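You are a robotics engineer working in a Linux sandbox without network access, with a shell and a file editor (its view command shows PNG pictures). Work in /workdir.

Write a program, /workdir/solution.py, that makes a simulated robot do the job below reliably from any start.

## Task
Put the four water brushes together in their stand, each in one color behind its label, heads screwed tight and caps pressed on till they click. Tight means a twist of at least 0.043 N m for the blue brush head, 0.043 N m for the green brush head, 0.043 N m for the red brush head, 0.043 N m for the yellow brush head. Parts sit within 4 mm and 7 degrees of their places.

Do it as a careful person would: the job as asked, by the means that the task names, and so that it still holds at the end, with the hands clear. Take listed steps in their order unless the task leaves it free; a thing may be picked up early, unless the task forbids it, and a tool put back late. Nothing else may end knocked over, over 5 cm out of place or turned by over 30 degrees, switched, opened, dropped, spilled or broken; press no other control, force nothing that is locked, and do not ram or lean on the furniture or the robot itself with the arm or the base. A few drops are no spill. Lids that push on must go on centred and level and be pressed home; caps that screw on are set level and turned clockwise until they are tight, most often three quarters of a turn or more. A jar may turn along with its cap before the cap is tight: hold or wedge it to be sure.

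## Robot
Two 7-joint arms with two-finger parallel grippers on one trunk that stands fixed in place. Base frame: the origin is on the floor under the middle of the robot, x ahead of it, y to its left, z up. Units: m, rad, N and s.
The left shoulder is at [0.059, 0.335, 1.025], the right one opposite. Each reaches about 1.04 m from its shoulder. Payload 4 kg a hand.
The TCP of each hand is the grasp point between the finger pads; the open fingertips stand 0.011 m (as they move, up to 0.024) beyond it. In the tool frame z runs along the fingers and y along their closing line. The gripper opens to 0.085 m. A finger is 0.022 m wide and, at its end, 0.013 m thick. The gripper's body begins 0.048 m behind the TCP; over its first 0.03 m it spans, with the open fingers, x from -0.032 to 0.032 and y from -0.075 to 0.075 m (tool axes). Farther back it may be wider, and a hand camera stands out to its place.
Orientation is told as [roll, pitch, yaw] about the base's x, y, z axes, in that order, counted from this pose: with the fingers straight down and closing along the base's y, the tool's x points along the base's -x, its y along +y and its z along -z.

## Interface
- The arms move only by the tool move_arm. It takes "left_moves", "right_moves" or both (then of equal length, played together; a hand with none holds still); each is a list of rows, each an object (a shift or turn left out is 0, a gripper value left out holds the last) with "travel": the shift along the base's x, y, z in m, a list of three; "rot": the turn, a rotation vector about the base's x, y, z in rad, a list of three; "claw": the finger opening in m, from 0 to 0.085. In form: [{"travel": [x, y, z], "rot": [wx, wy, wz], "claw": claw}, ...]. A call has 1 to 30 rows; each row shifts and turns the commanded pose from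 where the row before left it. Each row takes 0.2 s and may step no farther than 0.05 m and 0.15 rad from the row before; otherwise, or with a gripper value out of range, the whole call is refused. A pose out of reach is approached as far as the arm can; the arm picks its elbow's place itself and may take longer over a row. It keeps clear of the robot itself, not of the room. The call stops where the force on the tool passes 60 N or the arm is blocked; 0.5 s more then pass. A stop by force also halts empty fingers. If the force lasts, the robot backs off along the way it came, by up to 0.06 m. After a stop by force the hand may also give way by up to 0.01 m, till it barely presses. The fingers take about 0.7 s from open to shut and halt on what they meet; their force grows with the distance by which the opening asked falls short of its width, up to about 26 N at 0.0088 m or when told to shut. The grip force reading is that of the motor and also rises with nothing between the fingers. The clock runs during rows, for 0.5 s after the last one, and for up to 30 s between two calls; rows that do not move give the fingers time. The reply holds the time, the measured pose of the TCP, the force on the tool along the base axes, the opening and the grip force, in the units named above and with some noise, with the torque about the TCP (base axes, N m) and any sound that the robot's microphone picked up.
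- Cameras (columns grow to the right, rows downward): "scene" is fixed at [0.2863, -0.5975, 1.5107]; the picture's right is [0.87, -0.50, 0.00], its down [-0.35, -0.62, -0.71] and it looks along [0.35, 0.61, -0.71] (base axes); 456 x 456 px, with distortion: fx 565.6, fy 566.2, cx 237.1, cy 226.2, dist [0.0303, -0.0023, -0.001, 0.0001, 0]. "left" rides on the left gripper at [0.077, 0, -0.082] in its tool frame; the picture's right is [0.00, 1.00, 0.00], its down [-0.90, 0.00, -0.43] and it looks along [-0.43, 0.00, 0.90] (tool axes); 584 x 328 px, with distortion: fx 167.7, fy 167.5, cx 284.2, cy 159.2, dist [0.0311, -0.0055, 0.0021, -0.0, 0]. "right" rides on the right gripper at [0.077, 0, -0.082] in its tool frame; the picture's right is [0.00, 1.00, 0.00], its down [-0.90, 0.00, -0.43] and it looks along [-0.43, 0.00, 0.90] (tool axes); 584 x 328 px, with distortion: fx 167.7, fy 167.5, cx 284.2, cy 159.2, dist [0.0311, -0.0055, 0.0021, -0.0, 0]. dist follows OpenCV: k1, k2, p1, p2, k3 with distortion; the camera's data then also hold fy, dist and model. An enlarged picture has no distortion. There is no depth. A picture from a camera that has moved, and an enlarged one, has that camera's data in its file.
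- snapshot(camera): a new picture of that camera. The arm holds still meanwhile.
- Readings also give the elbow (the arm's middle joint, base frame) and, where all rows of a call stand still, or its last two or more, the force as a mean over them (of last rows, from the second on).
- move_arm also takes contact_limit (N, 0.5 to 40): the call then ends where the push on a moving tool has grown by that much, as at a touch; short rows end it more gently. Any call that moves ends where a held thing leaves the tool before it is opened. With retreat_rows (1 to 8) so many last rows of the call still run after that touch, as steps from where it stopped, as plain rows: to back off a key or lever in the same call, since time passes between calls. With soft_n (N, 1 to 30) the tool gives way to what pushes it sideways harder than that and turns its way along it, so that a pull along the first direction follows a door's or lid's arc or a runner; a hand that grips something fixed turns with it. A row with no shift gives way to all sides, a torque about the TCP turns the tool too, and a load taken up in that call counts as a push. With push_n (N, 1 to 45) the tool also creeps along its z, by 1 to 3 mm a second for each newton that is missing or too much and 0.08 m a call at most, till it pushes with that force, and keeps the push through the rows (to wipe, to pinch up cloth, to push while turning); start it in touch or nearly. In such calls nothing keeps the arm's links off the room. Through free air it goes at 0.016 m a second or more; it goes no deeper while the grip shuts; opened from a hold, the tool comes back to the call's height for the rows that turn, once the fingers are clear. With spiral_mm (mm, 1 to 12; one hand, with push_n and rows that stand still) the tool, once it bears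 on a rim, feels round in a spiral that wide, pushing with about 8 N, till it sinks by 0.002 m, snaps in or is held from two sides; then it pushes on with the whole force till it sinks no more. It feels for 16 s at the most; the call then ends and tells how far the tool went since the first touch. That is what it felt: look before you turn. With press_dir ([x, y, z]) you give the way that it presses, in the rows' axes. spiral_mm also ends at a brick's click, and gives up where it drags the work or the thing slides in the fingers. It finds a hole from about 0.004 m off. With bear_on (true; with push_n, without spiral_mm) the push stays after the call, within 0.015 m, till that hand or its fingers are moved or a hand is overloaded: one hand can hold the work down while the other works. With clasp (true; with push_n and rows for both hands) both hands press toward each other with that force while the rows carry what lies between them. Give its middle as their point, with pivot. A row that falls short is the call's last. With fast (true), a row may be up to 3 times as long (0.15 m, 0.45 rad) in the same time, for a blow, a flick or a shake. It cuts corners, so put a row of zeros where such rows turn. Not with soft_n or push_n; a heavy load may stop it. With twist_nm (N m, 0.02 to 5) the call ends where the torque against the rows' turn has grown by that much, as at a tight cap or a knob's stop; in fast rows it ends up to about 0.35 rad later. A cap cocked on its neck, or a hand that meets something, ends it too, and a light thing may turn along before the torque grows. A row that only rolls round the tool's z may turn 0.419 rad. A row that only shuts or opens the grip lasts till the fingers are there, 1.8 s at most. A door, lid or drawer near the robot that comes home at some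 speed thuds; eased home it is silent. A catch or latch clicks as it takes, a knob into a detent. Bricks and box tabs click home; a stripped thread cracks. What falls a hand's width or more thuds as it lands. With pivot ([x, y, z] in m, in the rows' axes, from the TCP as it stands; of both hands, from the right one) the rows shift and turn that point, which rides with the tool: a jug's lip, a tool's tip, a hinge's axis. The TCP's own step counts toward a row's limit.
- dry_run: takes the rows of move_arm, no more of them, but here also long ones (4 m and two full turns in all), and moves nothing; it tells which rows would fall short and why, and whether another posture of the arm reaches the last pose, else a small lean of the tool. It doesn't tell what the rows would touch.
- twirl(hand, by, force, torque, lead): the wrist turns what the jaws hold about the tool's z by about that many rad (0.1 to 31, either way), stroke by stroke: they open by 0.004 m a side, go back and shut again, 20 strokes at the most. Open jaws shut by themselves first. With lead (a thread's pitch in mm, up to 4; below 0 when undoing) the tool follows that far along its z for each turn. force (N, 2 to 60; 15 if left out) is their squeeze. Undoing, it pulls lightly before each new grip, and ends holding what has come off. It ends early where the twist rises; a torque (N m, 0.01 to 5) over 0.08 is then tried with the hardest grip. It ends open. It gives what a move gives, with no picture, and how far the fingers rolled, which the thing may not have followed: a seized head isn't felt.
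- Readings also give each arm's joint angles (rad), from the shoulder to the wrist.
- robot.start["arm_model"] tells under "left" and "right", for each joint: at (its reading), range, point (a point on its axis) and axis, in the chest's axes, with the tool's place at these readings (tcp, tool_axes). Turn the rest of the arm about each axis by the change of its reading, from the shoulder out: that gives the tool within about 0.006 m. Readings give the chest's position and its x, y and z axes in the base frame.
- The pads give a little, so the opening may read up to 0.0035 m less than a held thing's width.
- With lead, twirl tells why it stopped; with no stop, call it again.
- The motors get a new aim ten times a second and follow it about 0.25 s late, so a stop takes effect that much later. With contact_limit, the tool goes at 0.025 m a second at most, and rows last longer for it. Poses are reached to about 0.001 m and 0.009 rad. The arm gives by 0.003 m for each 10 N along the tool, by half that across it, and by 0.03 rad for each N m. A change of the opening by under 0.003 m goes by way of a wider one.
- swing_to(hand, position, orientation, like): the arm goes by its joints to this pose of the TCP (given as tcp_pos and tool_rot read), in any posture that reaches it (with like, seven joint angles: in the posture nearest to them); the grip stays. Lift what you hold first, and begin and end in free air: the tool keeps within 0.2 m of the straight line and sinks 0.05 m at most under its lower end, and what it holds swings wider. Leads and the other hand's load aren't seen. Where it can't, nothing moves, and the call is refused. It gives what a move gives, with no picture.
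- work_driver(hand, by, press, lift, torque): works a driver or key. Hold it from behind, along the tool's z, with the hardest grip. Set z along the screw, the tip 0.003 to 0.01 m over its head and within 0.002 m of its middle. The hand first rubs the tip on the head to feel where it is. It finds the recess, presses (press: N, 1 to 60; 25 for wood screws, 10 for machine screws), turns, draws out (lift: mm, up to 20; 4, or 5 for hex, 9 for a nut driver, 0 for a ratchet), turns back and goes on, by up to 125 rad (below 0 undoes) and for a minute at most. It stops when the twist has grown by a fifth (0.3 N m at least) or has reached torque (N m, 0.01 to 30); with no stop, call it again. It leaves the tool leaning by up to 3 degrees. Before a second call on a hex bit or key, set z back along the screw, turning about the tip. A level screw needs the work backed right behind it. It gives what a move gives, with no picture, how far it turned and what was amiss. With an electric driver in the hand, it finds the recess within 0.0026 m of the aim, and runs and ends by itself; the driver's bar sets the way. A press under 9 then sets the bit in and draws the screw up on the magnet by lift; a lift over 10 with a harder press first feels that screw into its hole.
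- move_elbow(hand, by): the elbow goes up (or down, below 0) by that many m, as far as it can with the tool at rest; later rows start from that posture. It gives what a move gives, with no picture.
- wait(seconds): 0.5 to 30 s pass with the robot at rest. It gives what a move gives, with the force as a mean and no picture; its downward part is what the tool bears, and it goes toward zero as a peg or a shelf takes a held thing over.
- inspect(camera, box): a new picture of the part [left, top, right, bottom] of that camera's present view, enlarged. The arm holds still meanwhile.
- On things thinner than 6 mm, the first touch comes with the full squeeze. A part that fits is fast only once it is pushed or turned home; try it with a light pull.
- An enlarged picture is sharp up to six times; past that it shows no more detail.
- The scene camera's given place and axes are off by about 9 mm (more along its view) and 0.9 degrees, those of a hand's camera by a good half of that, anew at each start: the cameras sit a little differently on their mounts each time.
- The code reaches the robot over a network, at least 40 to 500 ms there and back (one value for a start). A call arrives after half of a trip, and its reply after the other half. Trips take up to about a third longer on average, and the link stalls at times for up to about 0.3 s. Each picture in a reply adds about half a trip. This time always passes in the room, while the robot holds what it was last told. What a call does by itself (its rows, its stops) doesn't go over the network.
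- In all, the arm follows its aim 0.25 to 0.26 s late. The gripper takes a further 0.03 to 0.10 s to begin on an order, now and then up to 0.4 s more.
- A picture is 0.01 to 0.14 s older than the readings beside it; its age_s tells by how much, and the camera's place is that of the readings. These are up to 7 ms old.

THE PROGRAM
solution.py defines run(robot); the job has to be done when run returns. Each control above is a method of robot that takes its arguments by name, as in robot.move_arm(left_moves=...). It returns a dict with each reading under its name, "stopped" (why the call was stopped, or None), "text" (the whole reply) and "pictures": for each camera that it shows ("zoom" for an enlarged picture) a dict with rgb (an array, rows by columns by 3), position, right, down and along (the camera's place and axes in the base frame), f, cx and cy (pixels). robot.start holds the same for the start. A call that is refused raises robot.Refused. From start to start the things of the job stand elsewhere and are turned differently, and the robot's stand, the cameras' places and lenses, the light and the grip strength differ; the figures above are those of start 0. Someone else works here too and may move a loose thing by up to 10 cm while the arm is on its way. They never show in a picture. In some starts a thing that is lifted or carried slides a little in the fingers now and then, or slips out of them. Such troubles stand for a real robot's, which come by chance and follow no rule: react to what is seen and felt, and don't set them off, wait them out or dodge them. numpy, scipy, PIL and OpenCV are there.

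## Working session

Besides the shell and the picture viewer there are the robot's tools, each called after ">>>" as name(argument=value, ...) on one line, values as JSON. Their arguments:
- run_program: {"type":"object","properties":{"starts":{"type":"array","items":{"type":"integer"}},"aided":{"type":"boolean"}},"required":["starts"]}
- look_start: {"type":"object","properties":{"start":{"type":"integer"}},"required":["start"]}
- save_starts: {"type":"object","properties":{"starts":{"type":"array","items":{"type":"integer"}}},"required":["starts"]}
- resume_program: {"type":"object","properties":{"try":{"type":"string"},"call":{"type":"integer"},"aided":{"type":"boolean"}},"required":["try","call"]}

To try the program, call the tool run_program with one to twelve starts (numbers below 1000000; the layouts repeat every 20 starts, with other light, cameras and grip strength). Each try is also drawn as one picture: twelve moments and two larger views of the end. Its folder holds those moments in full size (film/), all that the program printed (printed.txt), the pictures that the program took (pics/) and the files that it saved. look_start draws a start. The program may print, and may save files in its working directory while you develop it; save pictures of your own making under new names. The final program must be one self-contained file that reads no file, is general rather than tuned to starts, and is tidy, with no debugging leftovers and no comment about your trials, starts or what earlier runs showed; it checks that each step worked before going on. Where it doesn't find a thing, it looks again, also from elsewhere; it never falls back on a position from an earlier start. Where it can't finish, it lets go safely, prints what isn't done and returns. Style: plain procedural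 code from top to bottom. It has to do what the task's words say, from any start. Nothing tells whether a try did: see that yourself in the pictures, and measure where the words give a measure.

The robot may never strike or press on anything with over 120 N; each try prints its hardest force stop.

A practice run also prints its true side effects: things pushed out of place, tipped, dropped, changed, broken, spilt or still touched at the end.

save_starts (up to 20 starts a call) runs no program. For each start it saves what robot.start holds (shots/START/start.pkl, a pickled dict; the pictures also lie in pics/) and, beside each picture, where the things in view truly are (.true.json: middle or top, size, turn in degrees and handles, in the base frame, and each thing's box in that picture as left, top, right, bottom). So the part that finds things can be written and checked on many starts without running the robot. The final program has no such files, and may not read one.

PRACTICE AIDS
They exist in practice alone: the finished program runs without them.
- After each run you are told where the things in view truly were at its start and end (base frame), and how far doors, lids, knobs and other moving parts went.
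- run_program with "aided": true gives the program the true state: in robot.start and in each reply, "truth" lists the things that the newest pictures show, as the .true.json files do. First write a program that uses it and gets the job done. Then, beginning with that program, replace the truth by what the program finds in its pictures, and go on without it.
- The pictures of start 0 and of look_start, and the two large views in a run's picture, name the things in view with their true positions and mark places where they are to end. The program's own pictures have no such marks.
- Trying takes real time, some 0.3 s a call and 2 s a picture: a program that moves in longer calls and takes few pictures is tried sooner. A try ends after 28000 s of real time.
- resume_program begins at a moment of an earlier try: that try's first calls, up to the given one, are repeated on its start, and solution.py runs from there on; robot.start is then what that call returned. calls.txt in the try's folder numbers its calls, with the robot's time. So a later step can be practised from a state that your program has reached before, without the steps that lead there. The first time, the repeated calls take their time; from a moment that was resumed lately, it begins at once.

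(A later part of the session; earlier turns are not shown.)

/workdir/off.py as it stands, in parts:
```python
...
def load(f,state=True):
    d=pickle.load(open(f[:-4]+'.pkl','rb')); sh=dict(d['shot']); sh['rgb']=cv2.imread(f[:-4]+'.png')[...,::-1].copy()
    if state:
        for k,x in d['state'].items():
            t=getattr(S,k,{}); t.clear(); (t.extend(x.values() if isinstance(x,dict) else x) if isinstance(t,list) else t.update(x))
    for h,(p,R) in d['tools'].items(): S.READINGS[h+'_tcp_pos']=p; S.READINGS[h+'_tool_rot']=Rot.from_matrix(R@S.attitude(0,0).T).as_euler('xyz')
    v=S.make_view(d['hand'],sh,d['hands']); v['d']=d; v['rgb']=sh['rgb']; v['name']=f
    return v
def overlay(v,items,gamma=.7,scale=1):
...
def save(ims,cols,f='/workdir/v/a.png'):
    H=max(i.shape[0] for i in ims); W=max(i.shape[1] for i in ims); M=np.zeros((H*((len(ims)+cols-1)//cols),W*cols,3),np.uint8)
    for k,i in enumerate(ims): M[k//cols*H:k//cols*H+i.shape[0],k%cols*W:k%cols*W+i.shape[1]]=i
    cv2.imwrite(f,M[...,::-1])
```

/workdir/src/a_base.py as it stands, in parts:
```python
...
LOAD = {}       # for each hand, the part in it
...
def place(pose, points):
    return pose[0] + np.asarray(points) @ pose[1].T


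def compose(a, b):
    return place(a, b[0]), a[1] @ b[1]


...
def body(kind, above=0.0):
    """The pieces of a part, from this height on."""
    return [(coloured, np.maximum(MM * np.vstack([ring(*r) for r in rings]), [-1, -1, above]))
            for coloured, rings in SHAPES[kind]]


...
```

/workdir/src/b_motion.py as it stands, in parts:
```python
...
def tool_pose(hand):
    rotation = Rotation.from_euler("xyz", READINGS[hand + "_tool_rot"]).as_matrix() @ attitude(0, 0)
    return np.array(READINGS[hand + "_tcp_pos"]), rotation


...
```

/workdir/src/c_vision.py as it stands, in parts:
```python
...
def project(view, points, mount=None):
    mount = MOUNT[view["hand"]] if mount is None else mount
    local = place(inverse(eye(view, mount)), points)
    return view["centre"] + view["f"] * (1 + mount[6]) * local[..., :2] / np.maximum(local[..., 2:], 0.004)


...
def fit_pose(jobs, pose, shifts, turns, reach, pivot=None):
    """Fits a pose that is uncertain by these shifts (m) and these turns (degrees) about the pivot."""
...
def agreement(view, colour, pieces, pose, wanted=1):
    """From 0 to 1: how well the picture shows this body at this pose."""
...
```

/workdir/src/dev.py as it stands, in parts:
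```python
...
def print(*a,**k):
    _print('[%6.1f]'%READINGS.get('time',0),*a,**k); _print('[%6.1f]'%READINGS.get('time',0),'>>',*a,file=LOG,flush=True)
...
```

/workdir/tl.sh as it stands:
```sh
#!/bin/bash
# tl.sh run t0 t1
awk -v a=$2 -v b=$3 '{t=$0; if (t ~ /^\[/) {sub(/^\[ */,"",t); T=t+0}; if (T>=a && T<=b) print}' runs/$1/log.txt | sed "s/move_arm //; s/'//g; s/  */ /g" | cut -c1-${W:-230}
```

View /workdir/v/a.png

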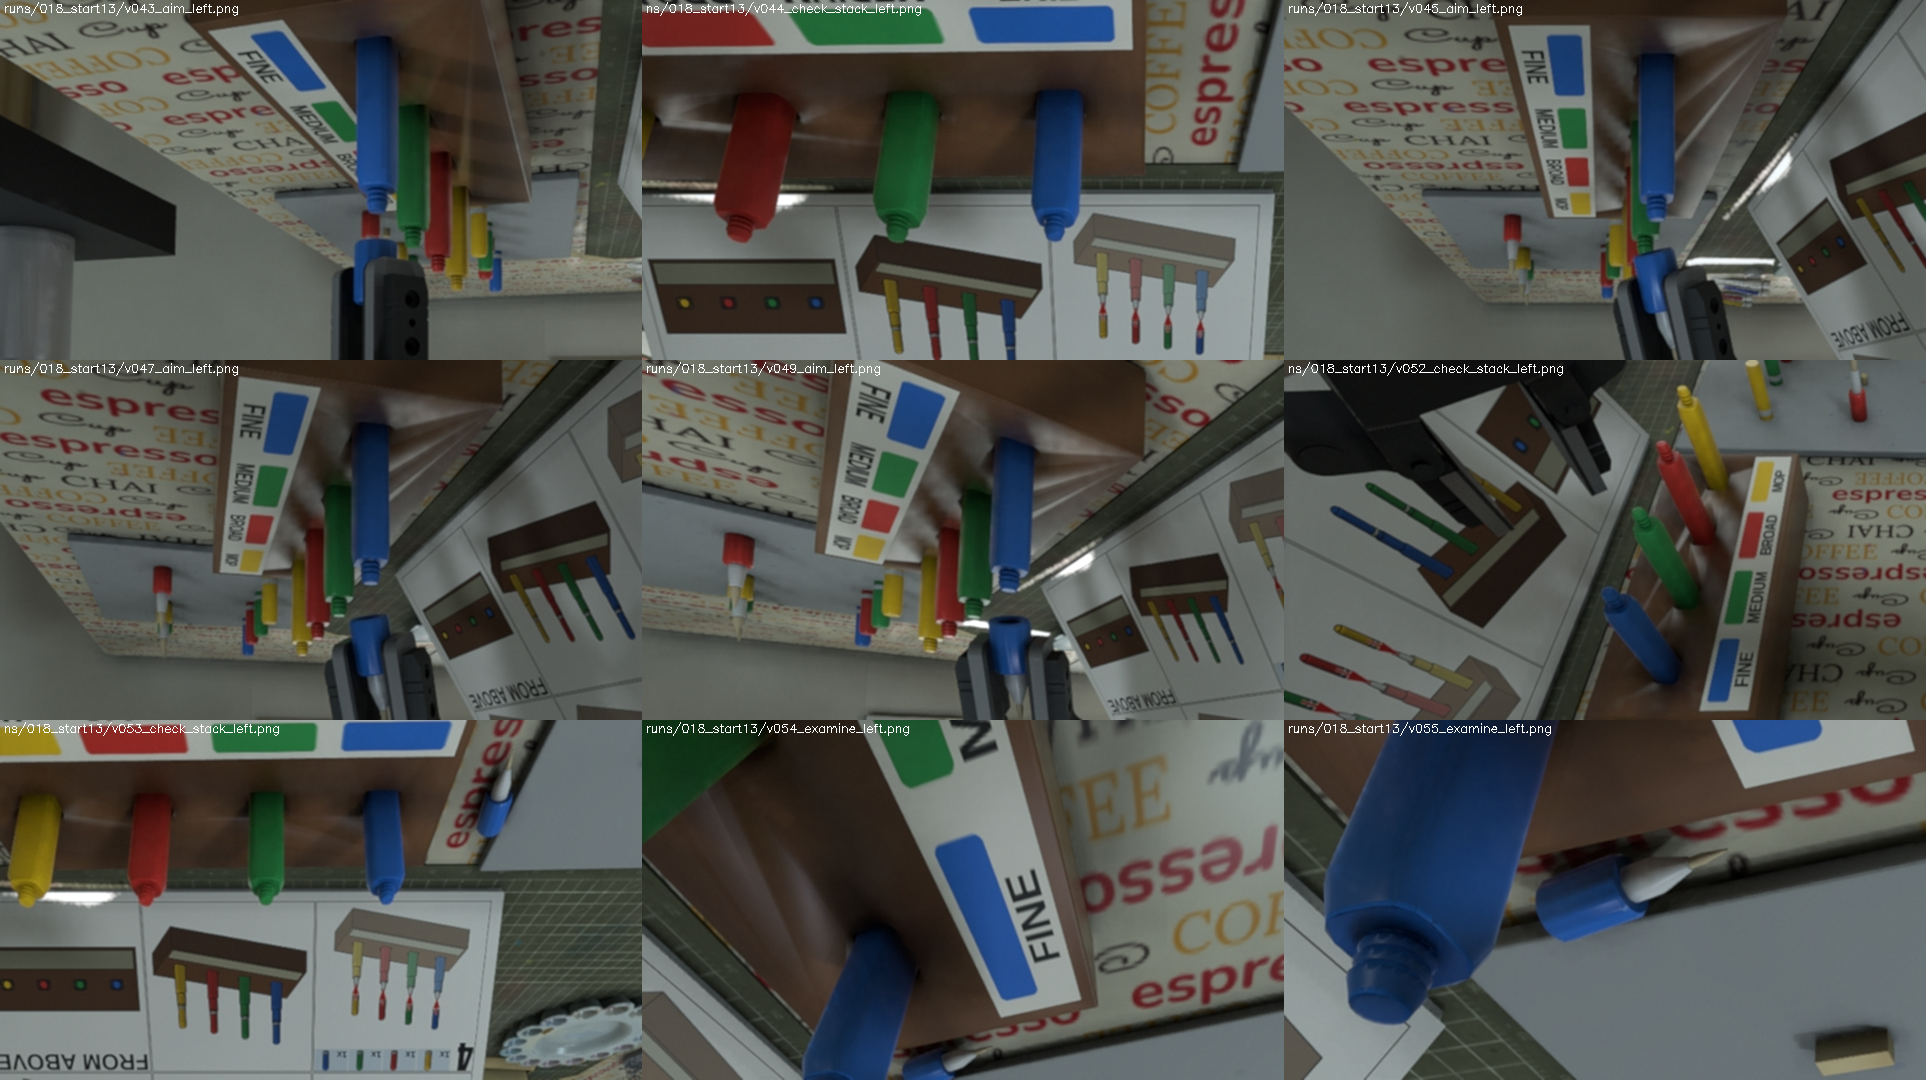

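```bash
cd /workdir; for k in head cap barrel; do grep -h "# measure_grip $k" runs/018_start*/log.txt | python -c "
import sys,re,numpy as np
R=[]
for l in sys.stdin:
    m=re.search(r'shift \[(.*?)\] turn (\S+) score (\S+) bottom \[(.*?)\] true \(\[(.*?)\], \[(.*?)\], (\d+)',l)
    sh=eval(m[1]); R.append((*sh,float(m[2]),float(m[3]),int(m[7])))
R=np.array(R); print('$k',len(R)); 
print(' turn',np.sort(R[:,3])); print(' score',np.sort(R[:,4])); print(' true tilt',np.sort(R[:,5])); print(' shift',np.sort(np.linalg.norm(R[:,:3],axis=1)).round(1))
"; done; cat > e.py <<'E'
from off import *
v=load('runs/018_start13/v043_aim_left.png'); part=S.LOAD['right']; tool=S.tool_pose('right'); pcs=S.body('head')
p0=S.compose(tool,part['grip'])
p=S.fit_pose([(v,'blue',pcs)],p0,(tool[1]*[3,.2,3]).T*S.MM,6*tool[1][:,1],5*S.MM,S.place(tool,.015*S.UP))
print(S.agreement(v,'blue',pcs,p0),S.agreement(v,'blue',pcs,p))
im=overlay(v,[(pcs,p,(255,255,255)),(pcs,p0,(255,0,255))],scale=4)
c=S.project(v,p0[0])*4; x,y=int(c[0]-350),int(min(c[1]-300,im.shape[0]-700)); save([im[y:y+700,x:x+700]],1)
E
python e.py
```

```text
head 38
 turn [-22.1  -8.2  -1.8  -1.6  -1.5  -1.5  -1.4  -1.1  -1.1  -0.9  -0.9  -0.8
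  -0.7  -0.4  -0.4  -0.2  -0.2  -0.2  -0.2  -0.1   0.    0.    0.4   0.4
   0.4   0.4   0.4   0.5   0.5   0.5   0.6   0.7   1.    1.3   1.3   3.4
   5.1   8.6]
 score [0.35 0.36 0.38 0.5  0.5  0.51 0.54 0.59 0.6  0.61 0.62 0.64 0.64 0.64
 0.65 0.65 0.66 0.66 0.66 0.67 0.68 0.68 0.68 0.71 0.71 0.72 0.72 0.74
 0.76 0.78 0.78 0.8  0.82 0.82 0.82 0.84 0.85 0.86]
 true tilt [ 0.  0.  0.  0.  0.  0.  0.  0.  0.  0.  0.  0.  0.  0.  0.  0.  0.  0.
  0.  0.  0.  0.  1.  1.  1.  1.  1.  1.  2.  2.  2.  2.  2. 22. 22. 27.
 29. 31.]
 shift [0.  0.2 0.5 0.5 0.6 0.7 0.7 0.8 0.8 0.8 0.8 0.9 0.9 0.9 0.9 1.  1.  1.1
 1.1 1.1 1.2 1.2 1.2 1.3 1.4 1.4 1.5 1.5 1.5 1.6 1.7 1.7 1.8 2.  2.1 2.4
 3.1 3.5]
cap 32
 turn [-2.1 -2.1 -1.7 -1.5 -1.4 -0.8 -0.7 -0.6 -0.6 -0.6 -0.3 -0.3 -0.2 -0.2
 -0.1  0.1  0.2  0.2  0.3  0.3  0.4  0.4  0.5  0.7  0.7  0.8  0.9  1.
  1.5  9.1  9.4 10.8]
 score [0.35 0.46 0.47 0.47 0.49 0.51 0.51 0.51 0.52 0.52 0.53 0.53 0.54 0.55
 0.56 0.57 0.59 0.61 0.62 0.63 0.63 0.64 0.64 0.66 0.68 0.69 0.71 0.71
 0.74 0.74 0.75 0.87]
 true tilt [0. 0. 0. 0. 0. 0. 0. 0. 0. 0. 0. 0. 0. 0. 0. 0. 0. 0. 0. 0. 0. 0. 0. 0.
 0. 0. 0. 0. 0. 1. 1. 9.]
 shift [0.2 0.3 0.4 0.4 0.6 0.6 0.7 0.7 0.7 0.8 0.9 0.9 0.9 0.9 1.  1.1 1.2 1.2
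 1.3 1.3 1.4 1.4 1.4 1.4 1.5 1.7 1.7 1.7 1.9 2.3 2.6 3.3]
barrel 51
 turn [-4.2 -0.9 -0.8 -0.7 -0.7 -0.6 -0.5 -0.5 -0.5 -0.4 -0.4 -0.4 -0.4 -0.3
 -0.3 -0.3 -0.3 -0.3 -0.2 -0.2 -0.2 -0.2 -0.2 -0.1 -0.1 -0.  -0.  -0.
 -0.   0.1  0.1  0.1  0.1  0.2  0.2  0.2  0.2  0.2  0.3  0.3  0.3  0.3
  0.3  0.4  0.4  0.4  0.5  0.5  0.6  0.6  1.2]
 score [0.38 0.54 0.6  0.61 0.65 0.72 0.72 0.72 0.73 0.75 0.75 0.77 0.78 0.78
 0.79 0.81 0.81 0.82 0.82 0.82 0.82 0.82 0.83 0.83 0.83 0.83 0.84 0.85
 0.85 0.85 0.86 0.87 0.87 0.88 0.88 0.88 0.89 0.89 0.89 0.89 0.9  0.9
 0.9  0.9  0.91 0.91 0.91 0.92 0.94 0.94 0.94]
 true tilt [  0.   0.   0.   0.   0.   0.   0.   0.   0.   0.   0.   0.   0.   0.
   0.   0.   0.   0.   0.   0.   0.   0.   0.   0.   0.   0.   0.   0.
   0.   0.   0.   0.   0.   0.   0.   0.   0.   0.   0.   0.   0.   0.
   0.   0.   0.   0.   0.   1.   1. 180. 180.]
 shift [0.1 0.2 0.4 0.5 0.5 0.5 0.5 0.5 0.5 0.6 0.6 0.6 0.6 0.6 0.6 0.6 0.7 0.7
 0.7 0.7 0.7 0.8 0.9 0.9 0.9 1.  1.  1.  1.1 1.1 1.1 1.1 1.1 1.1 1.2 1.2
 1.3 1.3 1.3 1.4 1.4 1.4 1.4 1.4 1.8 1.9 1.9 5.7 8.6 8.7 8.8]
0.022162924 0.35761645
```

View /workdir/v/a.png

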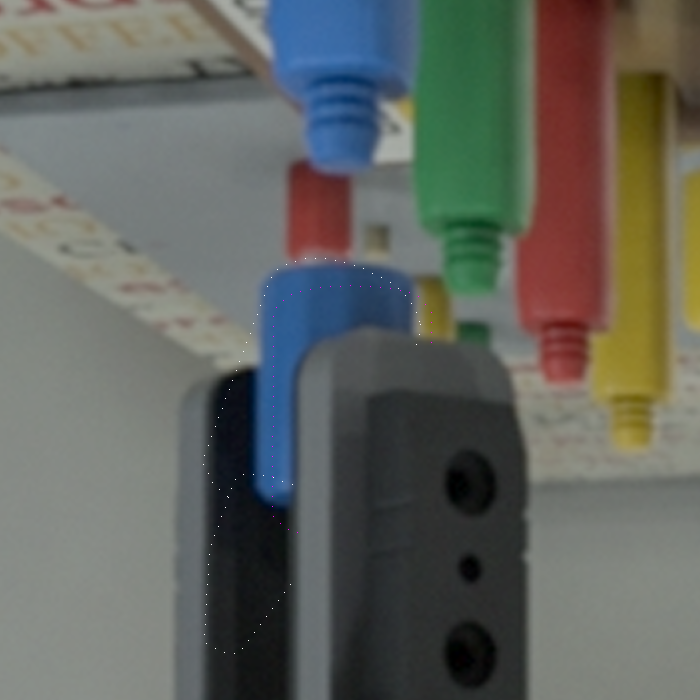

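```bash
cd /workdir; W=230 ./tl.sh 018_start13 690 790 | grep -v "wait \[\| inspect \[\|locate\|fit_stand" | sed 's/ j \[[^]]*\]//' | head -50; echo; grep ">>" runs/018_start14/log.txt; W=230 ./tl.sh 018_start14 378 480 | grep -v "wait \[\| inspect \[\|locate\|fit_stand" | sed 's/ j \[[^]]*\]//' | head -50
```

```text
[ 694.0] 319 [screw, swivel] right 21 {pivot: [-0.0071, 0.0116, -0.03], twist_nm: 0.086, push_n: 2.5} p [0.5602 0.1024 0.89 ] yaw -231 tilt -29 F [0.2, 0.6, 4.2] M [-0.04, 0.0, 0.0] w 0.0156
[ 694.0] # swivel (0.0s) [-4.4, 1.6, 5.8]
[ 695.5] 320 [screw, set_opening] right 1 {} p [0.5603 0.1027 0.8899] yaw -231 tilt -29 F [-0.3, 0.2, 0.4] M [-0.04, 0.02, -0.01] w 0.0311 
[ 699.8] 321 [screw, swivel] right 8 {pivot: [0.0114, -0.0105, -0.03], fast: True} p [0.5809 0.0804 0.8879] yaw -60 tilt -29 F [-0.3, 0.8, -0.4] M [-0.02, 0.02, 0.04] w 0.0311 
[ 699.8] # swivel (0.0s) None
[ 700.7] 322 [screw, settle] right 1 {} p [0.5802 0.0797 0.8898] yaw -60 tilt -29 F [-0.2, 0.1, -1.1] M [-0.02, -0.01, -0.03] w 0.0311 
[ 701.6] 323 [screw, settle] right 1 {} p [0.5795 0.0807 0.8895] yaw -60 tilt -29 F [0.4, -0.1, -0.1] M [-0.02, 0.05, 0.03] w 0.0311 
[ 702.8] 324 [screw, set_opening] right 1 {} p [0.5796 0.0806 0.8896] yaw -60 tilt -29 F [0.5, 0.2, -0.7] M [0.0, 0.0, 0.02] w 0.0001 
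[ 710.0] 326 [swivel, set_opening] right 1 {} p [0.5623 0.101 0.8784] yaw -230 tilt -29 F [0.6, -0.1, -0.3] M [0.02, 0.0, 0.0] w 0.0308 
[ 710.0] 326 RAISED Setback(it left the fingers) None 0.0
[ 710.9] 327 [let_go, set_opening] right 1 {} p [0.5623 0.101 0.8786] yaw -230 tilt -29 F [0.0, -0.3, -0.1] M [0.0, 0.01, 0.0] w 0.0308 
[ 712.1] 328 [mount, let_go] right 3 {} p [0.5626 0.1017 0.9335] yaw -230 tilt -29 F [-0.2, 0.0, -0.1] M [0.01, 0.01, 0.04] w 0.0308 
[ 712.1] >> blue head: it left the fingers
[ 712.1] === MOUNT head blue 4
[ 718.5] 329 swing_to [travel, swing] left 0 {} p [0.4915 0.2489 0.9415] yaw -167 tilt -1 F [-0.4, 0.9, 0.1] M [0.0, 0.01, 0.04] w 0.033 
[ 724.0] 330 swing_to [travel, swing] left 0 {} p [0.4178 0.2637 0.9291] yaw 90 tilt -50 F [-0.2, 0.1, 0.3] M [0.01, 0.0, 0.02] w 0.033 
[ 725.2] VIEW v052_check_stack_left skew [-1.2, 2.3, -1.6]
[ 736.3] 333 swing_to [travel, swing] right 0 {} p [ 0.5967 -0.1805 0.97 ] yaw -172 tilt -1 F [-0.1, -1.2, -0.4] M [0.0, 0.01, 0.02] w 0.0308 
[ 741.5] 334 swing_to [travel, swing] right 0 {} p [ 0.4602 -0.3804 0.9803] yaw -120 tilt -0 F [0.1, -0.1, -0.2] M [-0.03, 0.01, 0.01] w 0.0308 
[ 745.4] 335 swing_to [travel, swing] left 0 {} p [0.3679 0.2969 0.8834] yaw 48 tilt 3 F [-0.3, 0.0, -0.2] M [0.0, 0.01, 0.01] w 0.033 
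[ 749.2] 336 swing_to [travel, swing] left 0 {} p [0.4858 0.035 1.0291] yaw -0 tilt 50 F [-0.2, 0.0, 0.3] M [-0.03, 0.0, -0.01] w 0.033 
[ 750.4] VIEW v053_check_stack_left skew [-1.3, -0.4, 1.8]
[ 755.5] 339 swing_to [travel, swing] left 0 {} p [0.5329 0.1252 0.8839] yaw 75 tilt 30 F [-0.4, -1.8, -0.1] M [-0.01, -0.02, 0.01] w 0.033 
[ 756.7] VIEW v054_examine_left skew [-1.0, 0.6, 1.9]
[ 756.7] # spot_parts (1.3s) r 0.080
 head blue mid [592.6, 167.3, 768.0] axis [-0.98, -0.18, 0.0] floor 0.0 score 0.65 true ([0.595, 0.169, 0.768], [0.756, 0.78], 92, -83.0)
 head green mid [549.8, 66.3, 768.0] axis [0.01, 1.0, 0.0] floor 0.0 score 0.91 true ([0.475, -0.417, 0.793], [0.768, 0.819], 0, -92.0)
[ 759.5] VIEW v055_examine_left skew [-1.0, 0.5, 1.7]
[ 759.5] # spot_parts (0.8s) r 0.020
 head blue mid [592.6, 167.6, 768.0] axis [-0.99, -0.17, 0.0] floor 0.0 score 0.87 true ([0.595, 0.169, 0.768], [0.756, 0.78], 92, -83.0)
[ 759.5] # choose_grip (0.6s) (left, [601.0, 169.0, 785.1], 9, tilt, 0, peg, np.float64(1.0), room, 2.4)
[ 762.5] 344 [hover_over, set_opening] left 1 {} p [0.5324 0.1251 0.8836] yaw 75 tilt 30 F [-0.4, -0.1, 0.1] M [-0.01, -0.03, -0.01] w 0.031 
[ 763.5] 345 [hover_over, travel] left 1 {} p [0.5323 0.1253 0.8896] yaw 75 tilt 30 F [0.3, 0.8, 0.4] M [-0.01, 0.02, -0.01] w 0.031 
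[ 769.3] 346 swing_to [travel, swing] left 0 {} p [0.6011 0.1696 0.8875] yaw 9 tilt 0 F [0.1, 0.3, 0.5] M [0.0, -0.02, 0.0] w 0.031 
[ 771.9] 347 [hover_over, travel] left 3 {contact_limit: 6} p [0.6015 0.1694 0.8403] yaw 9 tilt 0 F [0.1, -0.7, -0.3] M [0.04, 0.04, 0.04] w 0.031 
[ 773.0] VIEW v056_fetch_left skew [1.2, 0.2, 0.9]
[ 773.0] # still_there (0.0s) (True, share 0.86, agree 0.20, fit 0.93, [0.7, 1.1, 0.0], angle 64)
[ 776.7] 350 [fetch, close_on] left 6 {contact_limit: 4} p [0.601 0.1694 0.7925] yaw 9 tilt 0 F [0.1, -0.1, 0.3] M [0.03, 0.02, 0.0] w 0.031 STOP stopped in row 6 (left hand): the force on th
[ 777.5] 351 [let_go, set_opening] left 1 {} p [0.6011 0.1694 0.7925] yaw 9 tilt 0 F [0.2, -0.3, 0.2] M [-0.01, 0.04, -0.03] w 0.031 
[ 778.8] 352 [close_on, let_go] left 3 {} p [0.6008 0.1702 0.8475] yaw 9 tilt -0 F [0.5, -0.3, 0.5] M [0.01, 0.04, 0.02] w 0.031 
[ 778.8] >> blue head: the fingers did not get hold of it
[ 778.8] >> ABORT too many setbacks
[ 778.8] cpu 82.146224208

[ 397.4] >> yellow barrel: it left the fingers
[ 485.4] >> yellow barrel: the left hand finds no grip on it
[ 530.0] >> yellow barrel: the left hand finds no grip on it
[ 586.0] >> yellow barrel: the right hand finds no grip on it
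[ 633.2] >> yellow barrel: the left hand finds no grip on it
[ 633.2] >> ABORT too many setbacks
[ 378.8] 183 swing_to [travel, swing] left 0 {} p [0.5541 0.3672 0.8594] yaw 89 tilt 35 F [0.0, 0.4, 0.3] M [-0.03, -0.02, -0.03] w 0.0325 
[ 380.0] 184 [hover_over, travel] left 1 {contact_limit: 6} p [0.5544 0.3674 0.8495] yaw 89 tilt 35 F [-1.1, 0.0, 0.4] M [0.02, 0.0, 0.0] w 0.0325 
[ 381.3] VIEW v036_fetch_left skew [0.9, -0.3, -0.3]
[ 381.3] # still_there (0.0s) (True, share 0.87, agree 0.12, fit 0.78, [1.2, -1.2, 0.0], angle 34)
[ 384.9] 187 [fetch, close_on] left 6 {contact_limit: 4} p [0.5537 0.3682 0.7957] yaw 89 tilt 35 F [-0.3, 0.2, 0.0] M [0.0, 0.03, -0.01] w 0.0325 
[ 385.8] 188 [close_on, settle] left 1 {} p [0.5546 0.3676 0.7949] yaw 89 tilt 35 F [0.2, -0.6, 0.3] M [-0.02, -0.01, 0.0] w 0.0325 
[ 387.2] 189 [close_on, set_opening] left 1 {} p [0.5548 0.3675 0.7952] yaw 90 tilt 35 F [0.7, -0.7, 1.1] M [-0.06, 0.01, -0.01] w 0.0179 
[ 388.8] 190 [mount, fetch] left 4 {} p [0.5548 0.3676 0.8262] yaw 90 tilt 35 F [-0.1, 0.1, 0.2] M [0.03, -0.01, 0.04] w 0.0179 
[ 390.6] 191 swing_to [travel, swing] right 0 {} p [ 0.6078 -0.169 0.8947] yaw 60 tilt 60 F [0.6, -0.5, 0.3] M [-0.05, 0.0, 0.01] w 0.0333 
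[ 392.5] 192 [aim, travel] left 3 {} p [0.553 0.3685 0.9289] yaw 90 tilt 35 F [0.1, -0.6, -0.9] M [0.03, -0.05, -0.02] w 0.0179 
[ 397.4] 194 [swing, set_opening] left 1 {} p [0.6052 0.2789 0.9352] yaw -249 tilt 20 F [-0.1, -0.8, 0.9] M [-0.02, 0.01, -0.02] w 0.0327 
[ 397.4] 194 swing_to RAISED Setback(it left the fingers) None [31. 38. -0. 91. 52. 62. -4.]
[ 397.4] >> yellow barrel: it left the fingers
[ 397.4] === MOUNT barrel yellow 1
[ 401.3] 195 swing_to [travel, swing] left 0 {} p [ 0.5134 -0.0527 0.9057] yaw -0 tilt 50 F [-0.7, -0.5, -0.2] M [0.02, 0.01, 0.02] w 0.0327 
[ 402.5] VIEW v037_check_stack_left skew [0.4, -0.1, -0.3]
[ 405.4] 198 [look, travel] left 1 {} p [ 0.5126 -0.053 0.9186] yaw -0 tilt 50 F [0.1, 0.1, -0.2] M [0.01, 0.01, 0.01] w 0.0327 
[ 407.9] 199 swing_to [travel, swing] left 0 {} p [0.6098 0.2267 0.9039] yaw 45 tilt 40 F [1.0, 0.4, 0.4] M [0.0, 0.01, 0.01] w 0.0327 
[ 409.5] 200 [look, travel] left 1 {contact_limit: 6} p [0.6105 0.2272 0.8862] yaw 45 tilt 40 F [0.4, 0.3, 0.6] M [0.0, 0.04, 0.0] w 0.0327 
[ 410.7] VIEW v038_examine_left skew [0.7, -0.2, -0.1]
[ 410.7] # spot_parts (0.0s) r 0.080
[ 413.5] 203 swing_to [travel, swing] left 0 {} p [0.5383 0.1925 0.9581] yaw 45 tilt 30 F [0.3, -0.8, 1.4] M [0.02, -0.02, -0.01] w 0.0327 
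[ 414.7] VIEW v039_survey_left skew [0.3, -0.0, -0.1]
[ 414.7] # spot_parts (0.5s) r 0.180
[ 419.8] 206 swing_to [travel, swing] right 0 {} p [ 0.4985 -0.3362 0.9576] yaw 45 tilt 30 F [-0.2, -1.0, 0.0] M [0.03, 0.01, 0.0] w 0.0333 
[ 421.1] VIEW v040_survey_right skew [-0.3, 0.2, 0.2]
[ 421.1] # spot_parts (3.3s) r 0.180
 cap blue mid [616.0, -382.3, 789.0] axis [0.0, 0.0, 1.0] floor 8.0 score 0.81 true ([0.617, -0.381, 0.789], [0.768, 0.81], 0, -91.0)
 head blue mid [533.8, -254.6, 787.0] axis [0.0, 0.0, 1.0] floor 0.0 score 0.91 true ([0.53, -0.259, 0.792], [0.768, 0.816], 0, -91.0)
 head green mid [530.2, -378.8, 787.0] axis [0.0, 0.0, 1.0] floor 0.0 score 0.75 true ([0.527, -0.379, 0.793], [0.768, 0.819], 0, -91.0)
 cap green mid [634.2, -252.2, 780.2] axis [0.81, 0.58, 0.0] floor 13.4 score 0.79 true ([0.62, -0.261, 0.789], [0.768, 0.81], 0, -91.0)
 cap red mid [646.0, -310.7, 766.8] axis [0.92, 0.39, 0.0] floor 0.0 score 0.67 true ([0.619, -0.321, 0.789], [0.768, 0.81], 0, -91.0)
 head red mid [535.4, -192.6, 787.0] axis [0.0, 0.0, 1.0] floor 0.0 score 0.60 true ([0.531, -0.199, 0.795], [0.768, 0.822], 0, -91.0)
 head yellow mid [519.1, -297.4, 787.0] axis [0.0, 0.0, 1.0] floor 0.0 score 0.39 true ([0.516, -0.3, 0.794], [0.768, 0.821], 0, 84.0)
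 cap yellow mid [627.8, -196.1, 788.4] axis [0.7, 0.72, 0.0] floor 21.6 score 0.66 true ([0.621, -0.201, 0.789], [0.768, 0.81], 0, -91.0)
[ 427.5] 209 swing_to [travel, swing] right 0 {} p [ 0.6321 -0.2053 0.8932] yaw 45 tilt 30 F [-0.8, -0.4, 0.3] M [0.0, -0.04, 0.01] w 0.0333 
[ 428.8] VIEW v041_examine_right skew [-0.5, 0.4, 0.2]
[ 428.8] # spot_parts (1.2s) r 0.080
 cap green mid [619.0, -261.7, 789.0] axis [0.0, 0.0, 1.0] floor 8.0 score 0.81 true ([0.62, -0.261, 0.789], [0.768, 0.81], 0, -91.0)
 cap yellow mid [621.0, -201.9, 789.0] axis [0.0, 0.0, 1.0] floor 8.0 score 0.63 true ([0.621, -0.201, 0.789], [0.768, 0.81], 0, -91.0)
[ 431.8] VIEW v042_examine_right skew [-0.5, 0.4, 0.1]
[ 431.8] # spot_parts (0.6s) r 0.020
 cap yellow mid [621.0, -201.8, 789.0] axis [0.0, 0.0, 1.0] floor 8.0 score 0.73 true ([0.621, -0.201, 0.789], [0.768, 0.81], 0, -91.0)
[ 435.2] 214 swing_to [travel, swing] right 0 {} p [ 0.5156 -0.3153 0.8606] yaw 45 tilt 20 F [0.1, -0.2, 0.0] M [0.02, 0.0, -0.01] w 0.0333 
[ 436.5] VIEW v043_examine_right skew [-0.4, 0.3, 0.3]
[ 436.5] # spot_parts (1.5s) r 0.080
 head blue mid [529.8, -259.7, 795.0] axis [0.0, 0.0, 1.0] floor 8.0 score 0.83 true ([0.53, -0.259, 0.792], [0.768, 0.816], 0, -91.0)
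 head green mid [526.4, -379.5, 795.0] axis [0.0, 0.0, 1.0] floor 8.0 score 0.73 true ([0.527, -0.379, 0.793], [0.768, 0.819], 0, -91.0)
 head yellow mid [515.6, -301.3, 795.0] axis [0.0, 0.0, 1.0] floor 8.0 score 0.56 true ([0.516, -0.3, 0.794], [0.768, 0.821], 0, 84.0)
[ 439.8] VIEW v044_examine_right skew [-0.4, 0.5, 0.3]
```

```bash
cd /workdir; grep ">>" runs/018_start{11,8,15,10}/log.txt; grep -B6 "left the fingers" runs/018_start11/log.txt | sed 's/ j \[[^]]*\]//' | cut -c1-230; grep -A3 "spot_parts" runs/018_start11/log.txt | grep "barrel blue" | cut -c1-200; grep -h "swing_to\|stopped" runs/018_start11/calls.txt | head -3
```

```text
runs/018_start11/log.txt:[ 125.3] >> blue barrel: it left the fingers
runs/018_start11/log.txt:[ 345.4] >> red barrel: it does not look home
runs/018_start11/log.txt:[ 473.3] >> yellow barrel: the stand has shifted
runs/018_start11/log.txt:[1532.7] >> yellow cap: the head is not to be made out
runs/018_start11/log.txt:[1635.4] >> All four brushes are together.
runs/018_start8/log.txt:[ 319.0] >> red barrel: the fingers did not get hold of it
runs/018_start8/log.txt:[ 389.8] >> red barrel: it does not go home
runs/018_start8/log.txt:[1800.2] >> All four brushes are together.
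runs/018_start15/log.txt:[ 224.7] >> green barrel: it does not look home
runs/018_start15/log.txt:[ 276.7] >> green barrel: it does not go home
runs/018_start15/log.txt:[ 304.2] >> green barrel: it does not look home
runs/018_start15/log.txt:[1521.8] >> All four brushes are together.
runs/018_start10/log.txt:[ 248.8] >> green barrel: it does not look home
runs/018_start10/log.txt:[1231.5] >> blue cap: it does not go home
runs/018_start10/log.txt:[1530.3] >> All four brushes are together.
[ 118.3] 62 inspect ['fetch', 'picture'] left {'camera': 'left', 'box': [192, 136, 370, 237]} 
[ 118.3]    VIEW v017_fetch_left skew [-1.1, -0.9, -0.5]
[ 118.3]    # still_there (0.0s) (True, 'share 0.96', 'agree 0.56', 'fit 0.90', [-0.5, -0.3, 0.0], 'angle 89')
[ 121.5] 63 move_arm ['fetch', 'close_on'] left 6 {'contact_limit': 4} p [0.6885 0.2426 0.7961] yaw -90 tilt -35 F [-0.8, -0.1, -1.0] M [0.02, 0.0, -0.01] w 0.0335  
[ 122.6] 64 move_arm ['close_on', 'set_opening'] left 1 {} p [0.6886 0.2425 0.7965] yaw -90 tilt -35 F [0.4, -0.3, 0.8] M [-0.02, 0.01, -0.01] w 0.0182  
[ 125.3] 66 move_arm ['fetch', 'set_opening'] left 1 {} p [0.689  0.2423 0.8262] yaw -90 tilt -35 F [-0.8, -0.6, 0.6] M [0.03, -0.02, -0.02] w 0.0331  
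[ 125.3] 66 move_arm RAISED Setback('it left the fingers') None 0.0
[ 125.3] >> blue barrel: it left the fingers
        barrel blue mid [695.7, 256.7, 774.2] axis [-0.0, -1.0, 0.0] floor 8.0 score 0.84 true ([0.688, 0.257, 0.782], [0.776, 0.789], 90, 0.0)
        barrel blue mid [695.5, 259.5, 774.7] axis [-0.0, -1.0, 0.0] floor 8.0 score 0.81 true ([0.688, 0.257, 0.782], [0.776, 0.789], 90, 0.0)
        barrel blue mid [688.8, 257.5, 782.7] axis [0.0, -1.0, 0.0] floor 8.0 score 0.76 true ([0.688, 0.257, 0.782], [0.776, 0.789], 90, 0.0)
        barrel blue mid [688.4, 257.3, 782.7] axis [-0.01, -1.0, 0.0] floor 8.0 score 0.84 true ([0.688, 0.257, 0.782], [0.776, 0.789], 90, 0.0)
        barrel blue mid [688.3, 257.6, 782.7] axis [-0.01, -1.0, 0.0] floor 8.0 score 0.80 true ([0.688, 0.257, 0.782], [0.776, 0.789], 90, 0.0)
3 7.8 s swing_to
4 10.7 s swing_to
7 14.8 s swing_to
```

```bash
cd /workdir; grep -h "barrel yellow" runs/018_start14/log.txt | tail -22 | cut -c1-200; W=230 ./tl.sh 018_start13 640 694 | grep -v "wait \[\| inspect \[\|swing_to\|travel\]" | sed 's/ j \[[^]]*\]//' | head -50;  ls runs/018_start14/*.png | tail -22
```

```text
        barrel yellow mid [564.0, 385.3, 774.2] axis [-0.02, -1.0, 0.0] floor 8.0 score 0.79 true ([0.556, 0.383, 0.782], [0.776, 0.789], 90, -1.0)
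[ 358.5] === MOUNT barrel yellow 0
        barrel yellow mid [561.4, 381.3, 774.5] axis [-0.02, -1.0, 0.0] floor 8.0 score 0.86 true ([0.556, 0.383, 0.782], [0.776, 0.789], 90, -1.0)
        barrel yellow mid [554.5, 383.1, 782.5] axis [-0.01, -1.0, 0.0] floor 8.0 score 0.69 true ([0.556, 0.383, 0.782], [0.776, 0.789], 90, -1.0)
[ 397.4] === MOUNT barrel yellow 1
        barrel yellow mid [849.8, 411.2, 766.5] axis [0.18, -0.98, 0.0] floor 0.0 score 0.57 true ([0.847, 0.415, 0.768], [0.762, 0.775], 90, -170.0)
        barrel yellow mid [848.0, 416.2, 766.5] axis [0.17, -0.98, 0.0] floor 0.0 score 0.90 true ([0.847, 0.415, 0.768], [0.762, 0.775], 90, -170.0)
        barrel yellow mid [847.9, 415.7, 766.5] axis [0.17, -0.98, 0.0] floor 0.0 score 0.89 true ([0.847, 0.415, 0.768], [0.762, 0.775], 90, -170.0)
[ 485.4] === MOUNT barrel yellow 2
        barrel yellow mid [848.1, 412.8, 766.5] axis [0.17, -0.99, 0.0] floor 0.0 score 0.87 true ([0.847, 0.415, 0.768], [0.762, 0.775], 90, -170.0)
        barrel yellow mid [848.1, 412.9, 766.5] axis [0.17, -0.99, 0.0] floor 0.0 score 0.86 true ([0.847, 0.415, 0.768], [0.762, 0.775], 90, -170.0)
[ 530.0] === MOUNT barrel yellow 3
        barrel yellow mid [848.7, 414.3, 766.5] axis [0.18, -0.98, 0.0] floor 0.0 score 0.84 true ([0.847, 0.415, 0.768], [0.762, 0.775], 90, -170.0)
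        barrel yellow mid [848.7, 413.9, 766.5] axis [0.18, -0.98, 0.0] floor 0.0 score 0.88 true ([0.847, 0.415, 0.768], [0.762, 0.775], 90, -170.0)
[ 586.0] === MOUNT barrel yellow 4
        barrel yellow mid [847.7, 415.3, 766.5] axis [0.17, -0.98, 0.0] floor 0.0 score 0.87 true ([0.847, 0.415, 0.768], [0.762, 0.775], 90, -170.0)
        barrel yellow mid [847.7, 415.2, 766.5] axis [0.17, -0.98, 0.0] floor 0.0 score 0.89 true ([0.847, 0.415, 0.768], [0.762, 0.775], 90, -170.0)
[ 651.4] VIEW v049_aim_left skew [-1.7, -0.2, 1.4]
[ 651.4] # fit_stand (0.6s) (False, [0.85, 0.07], [566.6, 1.2, 802.2], -90.35, [0.567, 0.002, 0.781], -89.0)
[ 651.4] # measure_grip head blue shift [-0.9, -0.3, 3.0] turn 3.4 score 0.50 bottom [574.0, 91.9, 873.2] true ([0.581, 0.08, 0.895], [0.869, 0.922], 31, -14.0)
[ 658.8] VIEW v050_aim_left skew [-1.3, 0.1, 1.9]
[ 658.8] # fit_stand (0.6s) (False, [0.85, 0.17], [566.6, 1.2, 802.2], -90.35, [0.567, 0.002, 0.781], -89.0)
[ 658.8] # measure_grip head blue shift [-2.8, -0.3, -2.0] turn -1.5 score 0.50 bottom [575.4, 87.6, 877.0] true ([0.58, 0.081, 0.899], [0.873, 0.926], 27, -15.0)
[ 665.4] VIEW v051_aim_left skew [-1.2, 0.1, 1.9]
[ 665.4] # fit_stand (0.5s) (False, [0.85, 0.17], [566.6, 1.2, 802.2], -90.35, [0.567, 0.002, 0.781], -89.0)
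[ 665.4] # measure_grip head blue shift [-0.6, -0.3, -0.1] turn -0.2 score 0.54 bottom [574.3, 90.5, 875.8] true ([0.579, 0.083, 0.898], [0.872, 0.925], 29, -14.0)
[ 665.4] # locate (0.6s) (barrel, blue, 2, rel, [-0.8, -1.0, 0.9], lean, [0.2, -0.4], score 0.57)
[ 667.9] 315 [mount, aim] right 1 {contact_limit: 4} p [0.5808 0.0802 0.8965] yaw -60 tilt -29 F [-1.2, -0.3, -0.5] M [0.02, 0.0, 0.01] w 0.0156 
[ 668.8] 316 [aim, settle] right 1 {} p [0.5807 0.0802 0.8958] yaw -60 tilt -29 F [-0.5, 0.1, -0.7] M [0.02, -0.02, -0.02] w 0.0156 
[ 668.8] # aim (5.2s) (mouth, [573.4, 91.6, 863.1], bottom-mouth, [-0.4, -0.2, 2.7], yaws, 300, 130)
[ 671.4] 317 [enter, press] right 10 {push_n: 4} p [0.5813 0.0803 0.8928] yaw -60 tilt -29 F [0.4, -0.2, 4.2] M [0.02, 0.0, -0.01] w 0.0156 
[ 671.4] # press (0.0s) [-0.4, 0.4, 8.6]
[ 688.9] 318 [enter, press] right 2 {push_n: 8, spiral_mm: 3} p [0.5788 0.0806 0.8899] yaw -62 tilt -29 F [1.1, -0.5, 7.6] M [0.06, 0.02, 0.01] w 0.0156 [the right tool went since the first 
[ 688.9] # press (0.0s) [-2.5, 1.0, 5.7]
[ 688.9] # enter (0.0s) [-1.7, 0.6, -3.2]
[ 694.0] 319 [screw, swivel] right 21 {pivot: [-0.0071, 0.0116, -0.03], twist_nm: 0.086, push_n: 2.5} p [0.5602 0.1024 0.89 ] yaw -231 tilt -29 F [0.2, 0.6, 4.2] M [-0.04, 0.0, 0.0] w 0.0156
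[ 694.0] # swivel (0.0s) [-4.4, 1.6, 5.8]
runs/018_start14/v040_survey_right.png
runs/018_start14/v041_examine_right.png
runs/018_start14/v042_examine_right.png
runs/018_start14/v043_examine_right.png
runs/018_start14/v044_examine_right.png
runs/018_start14/v045_survey_left.png
runs/018_start14/v046_survey_right.png
runs/018_start14/v047_survey_right.png
runs/018_start14/v048_examine_right.png
runs/018_start14/v049_examine_right.png
runs/018_start14/v050_survey_left.png
runs/018_start14/v051_examine_left.png
runs/018_start14/v052_examine_left.png
runs/018_start14/v053_check_stack_left.png
runs/018_start14/v054_examine_left.png
runs/018_start14/v055_examine_left.png
runs/018_start14/v056_check_stack_left.png
runs/018_start14/v057_examine_right.png
runs/018_start14/v058_examine_right.png
runs/018_start14/v059_check_stack_left.png
runs/018_start14/v060_examine_left.png
runs/018_start14/v061_examine_left.png
```

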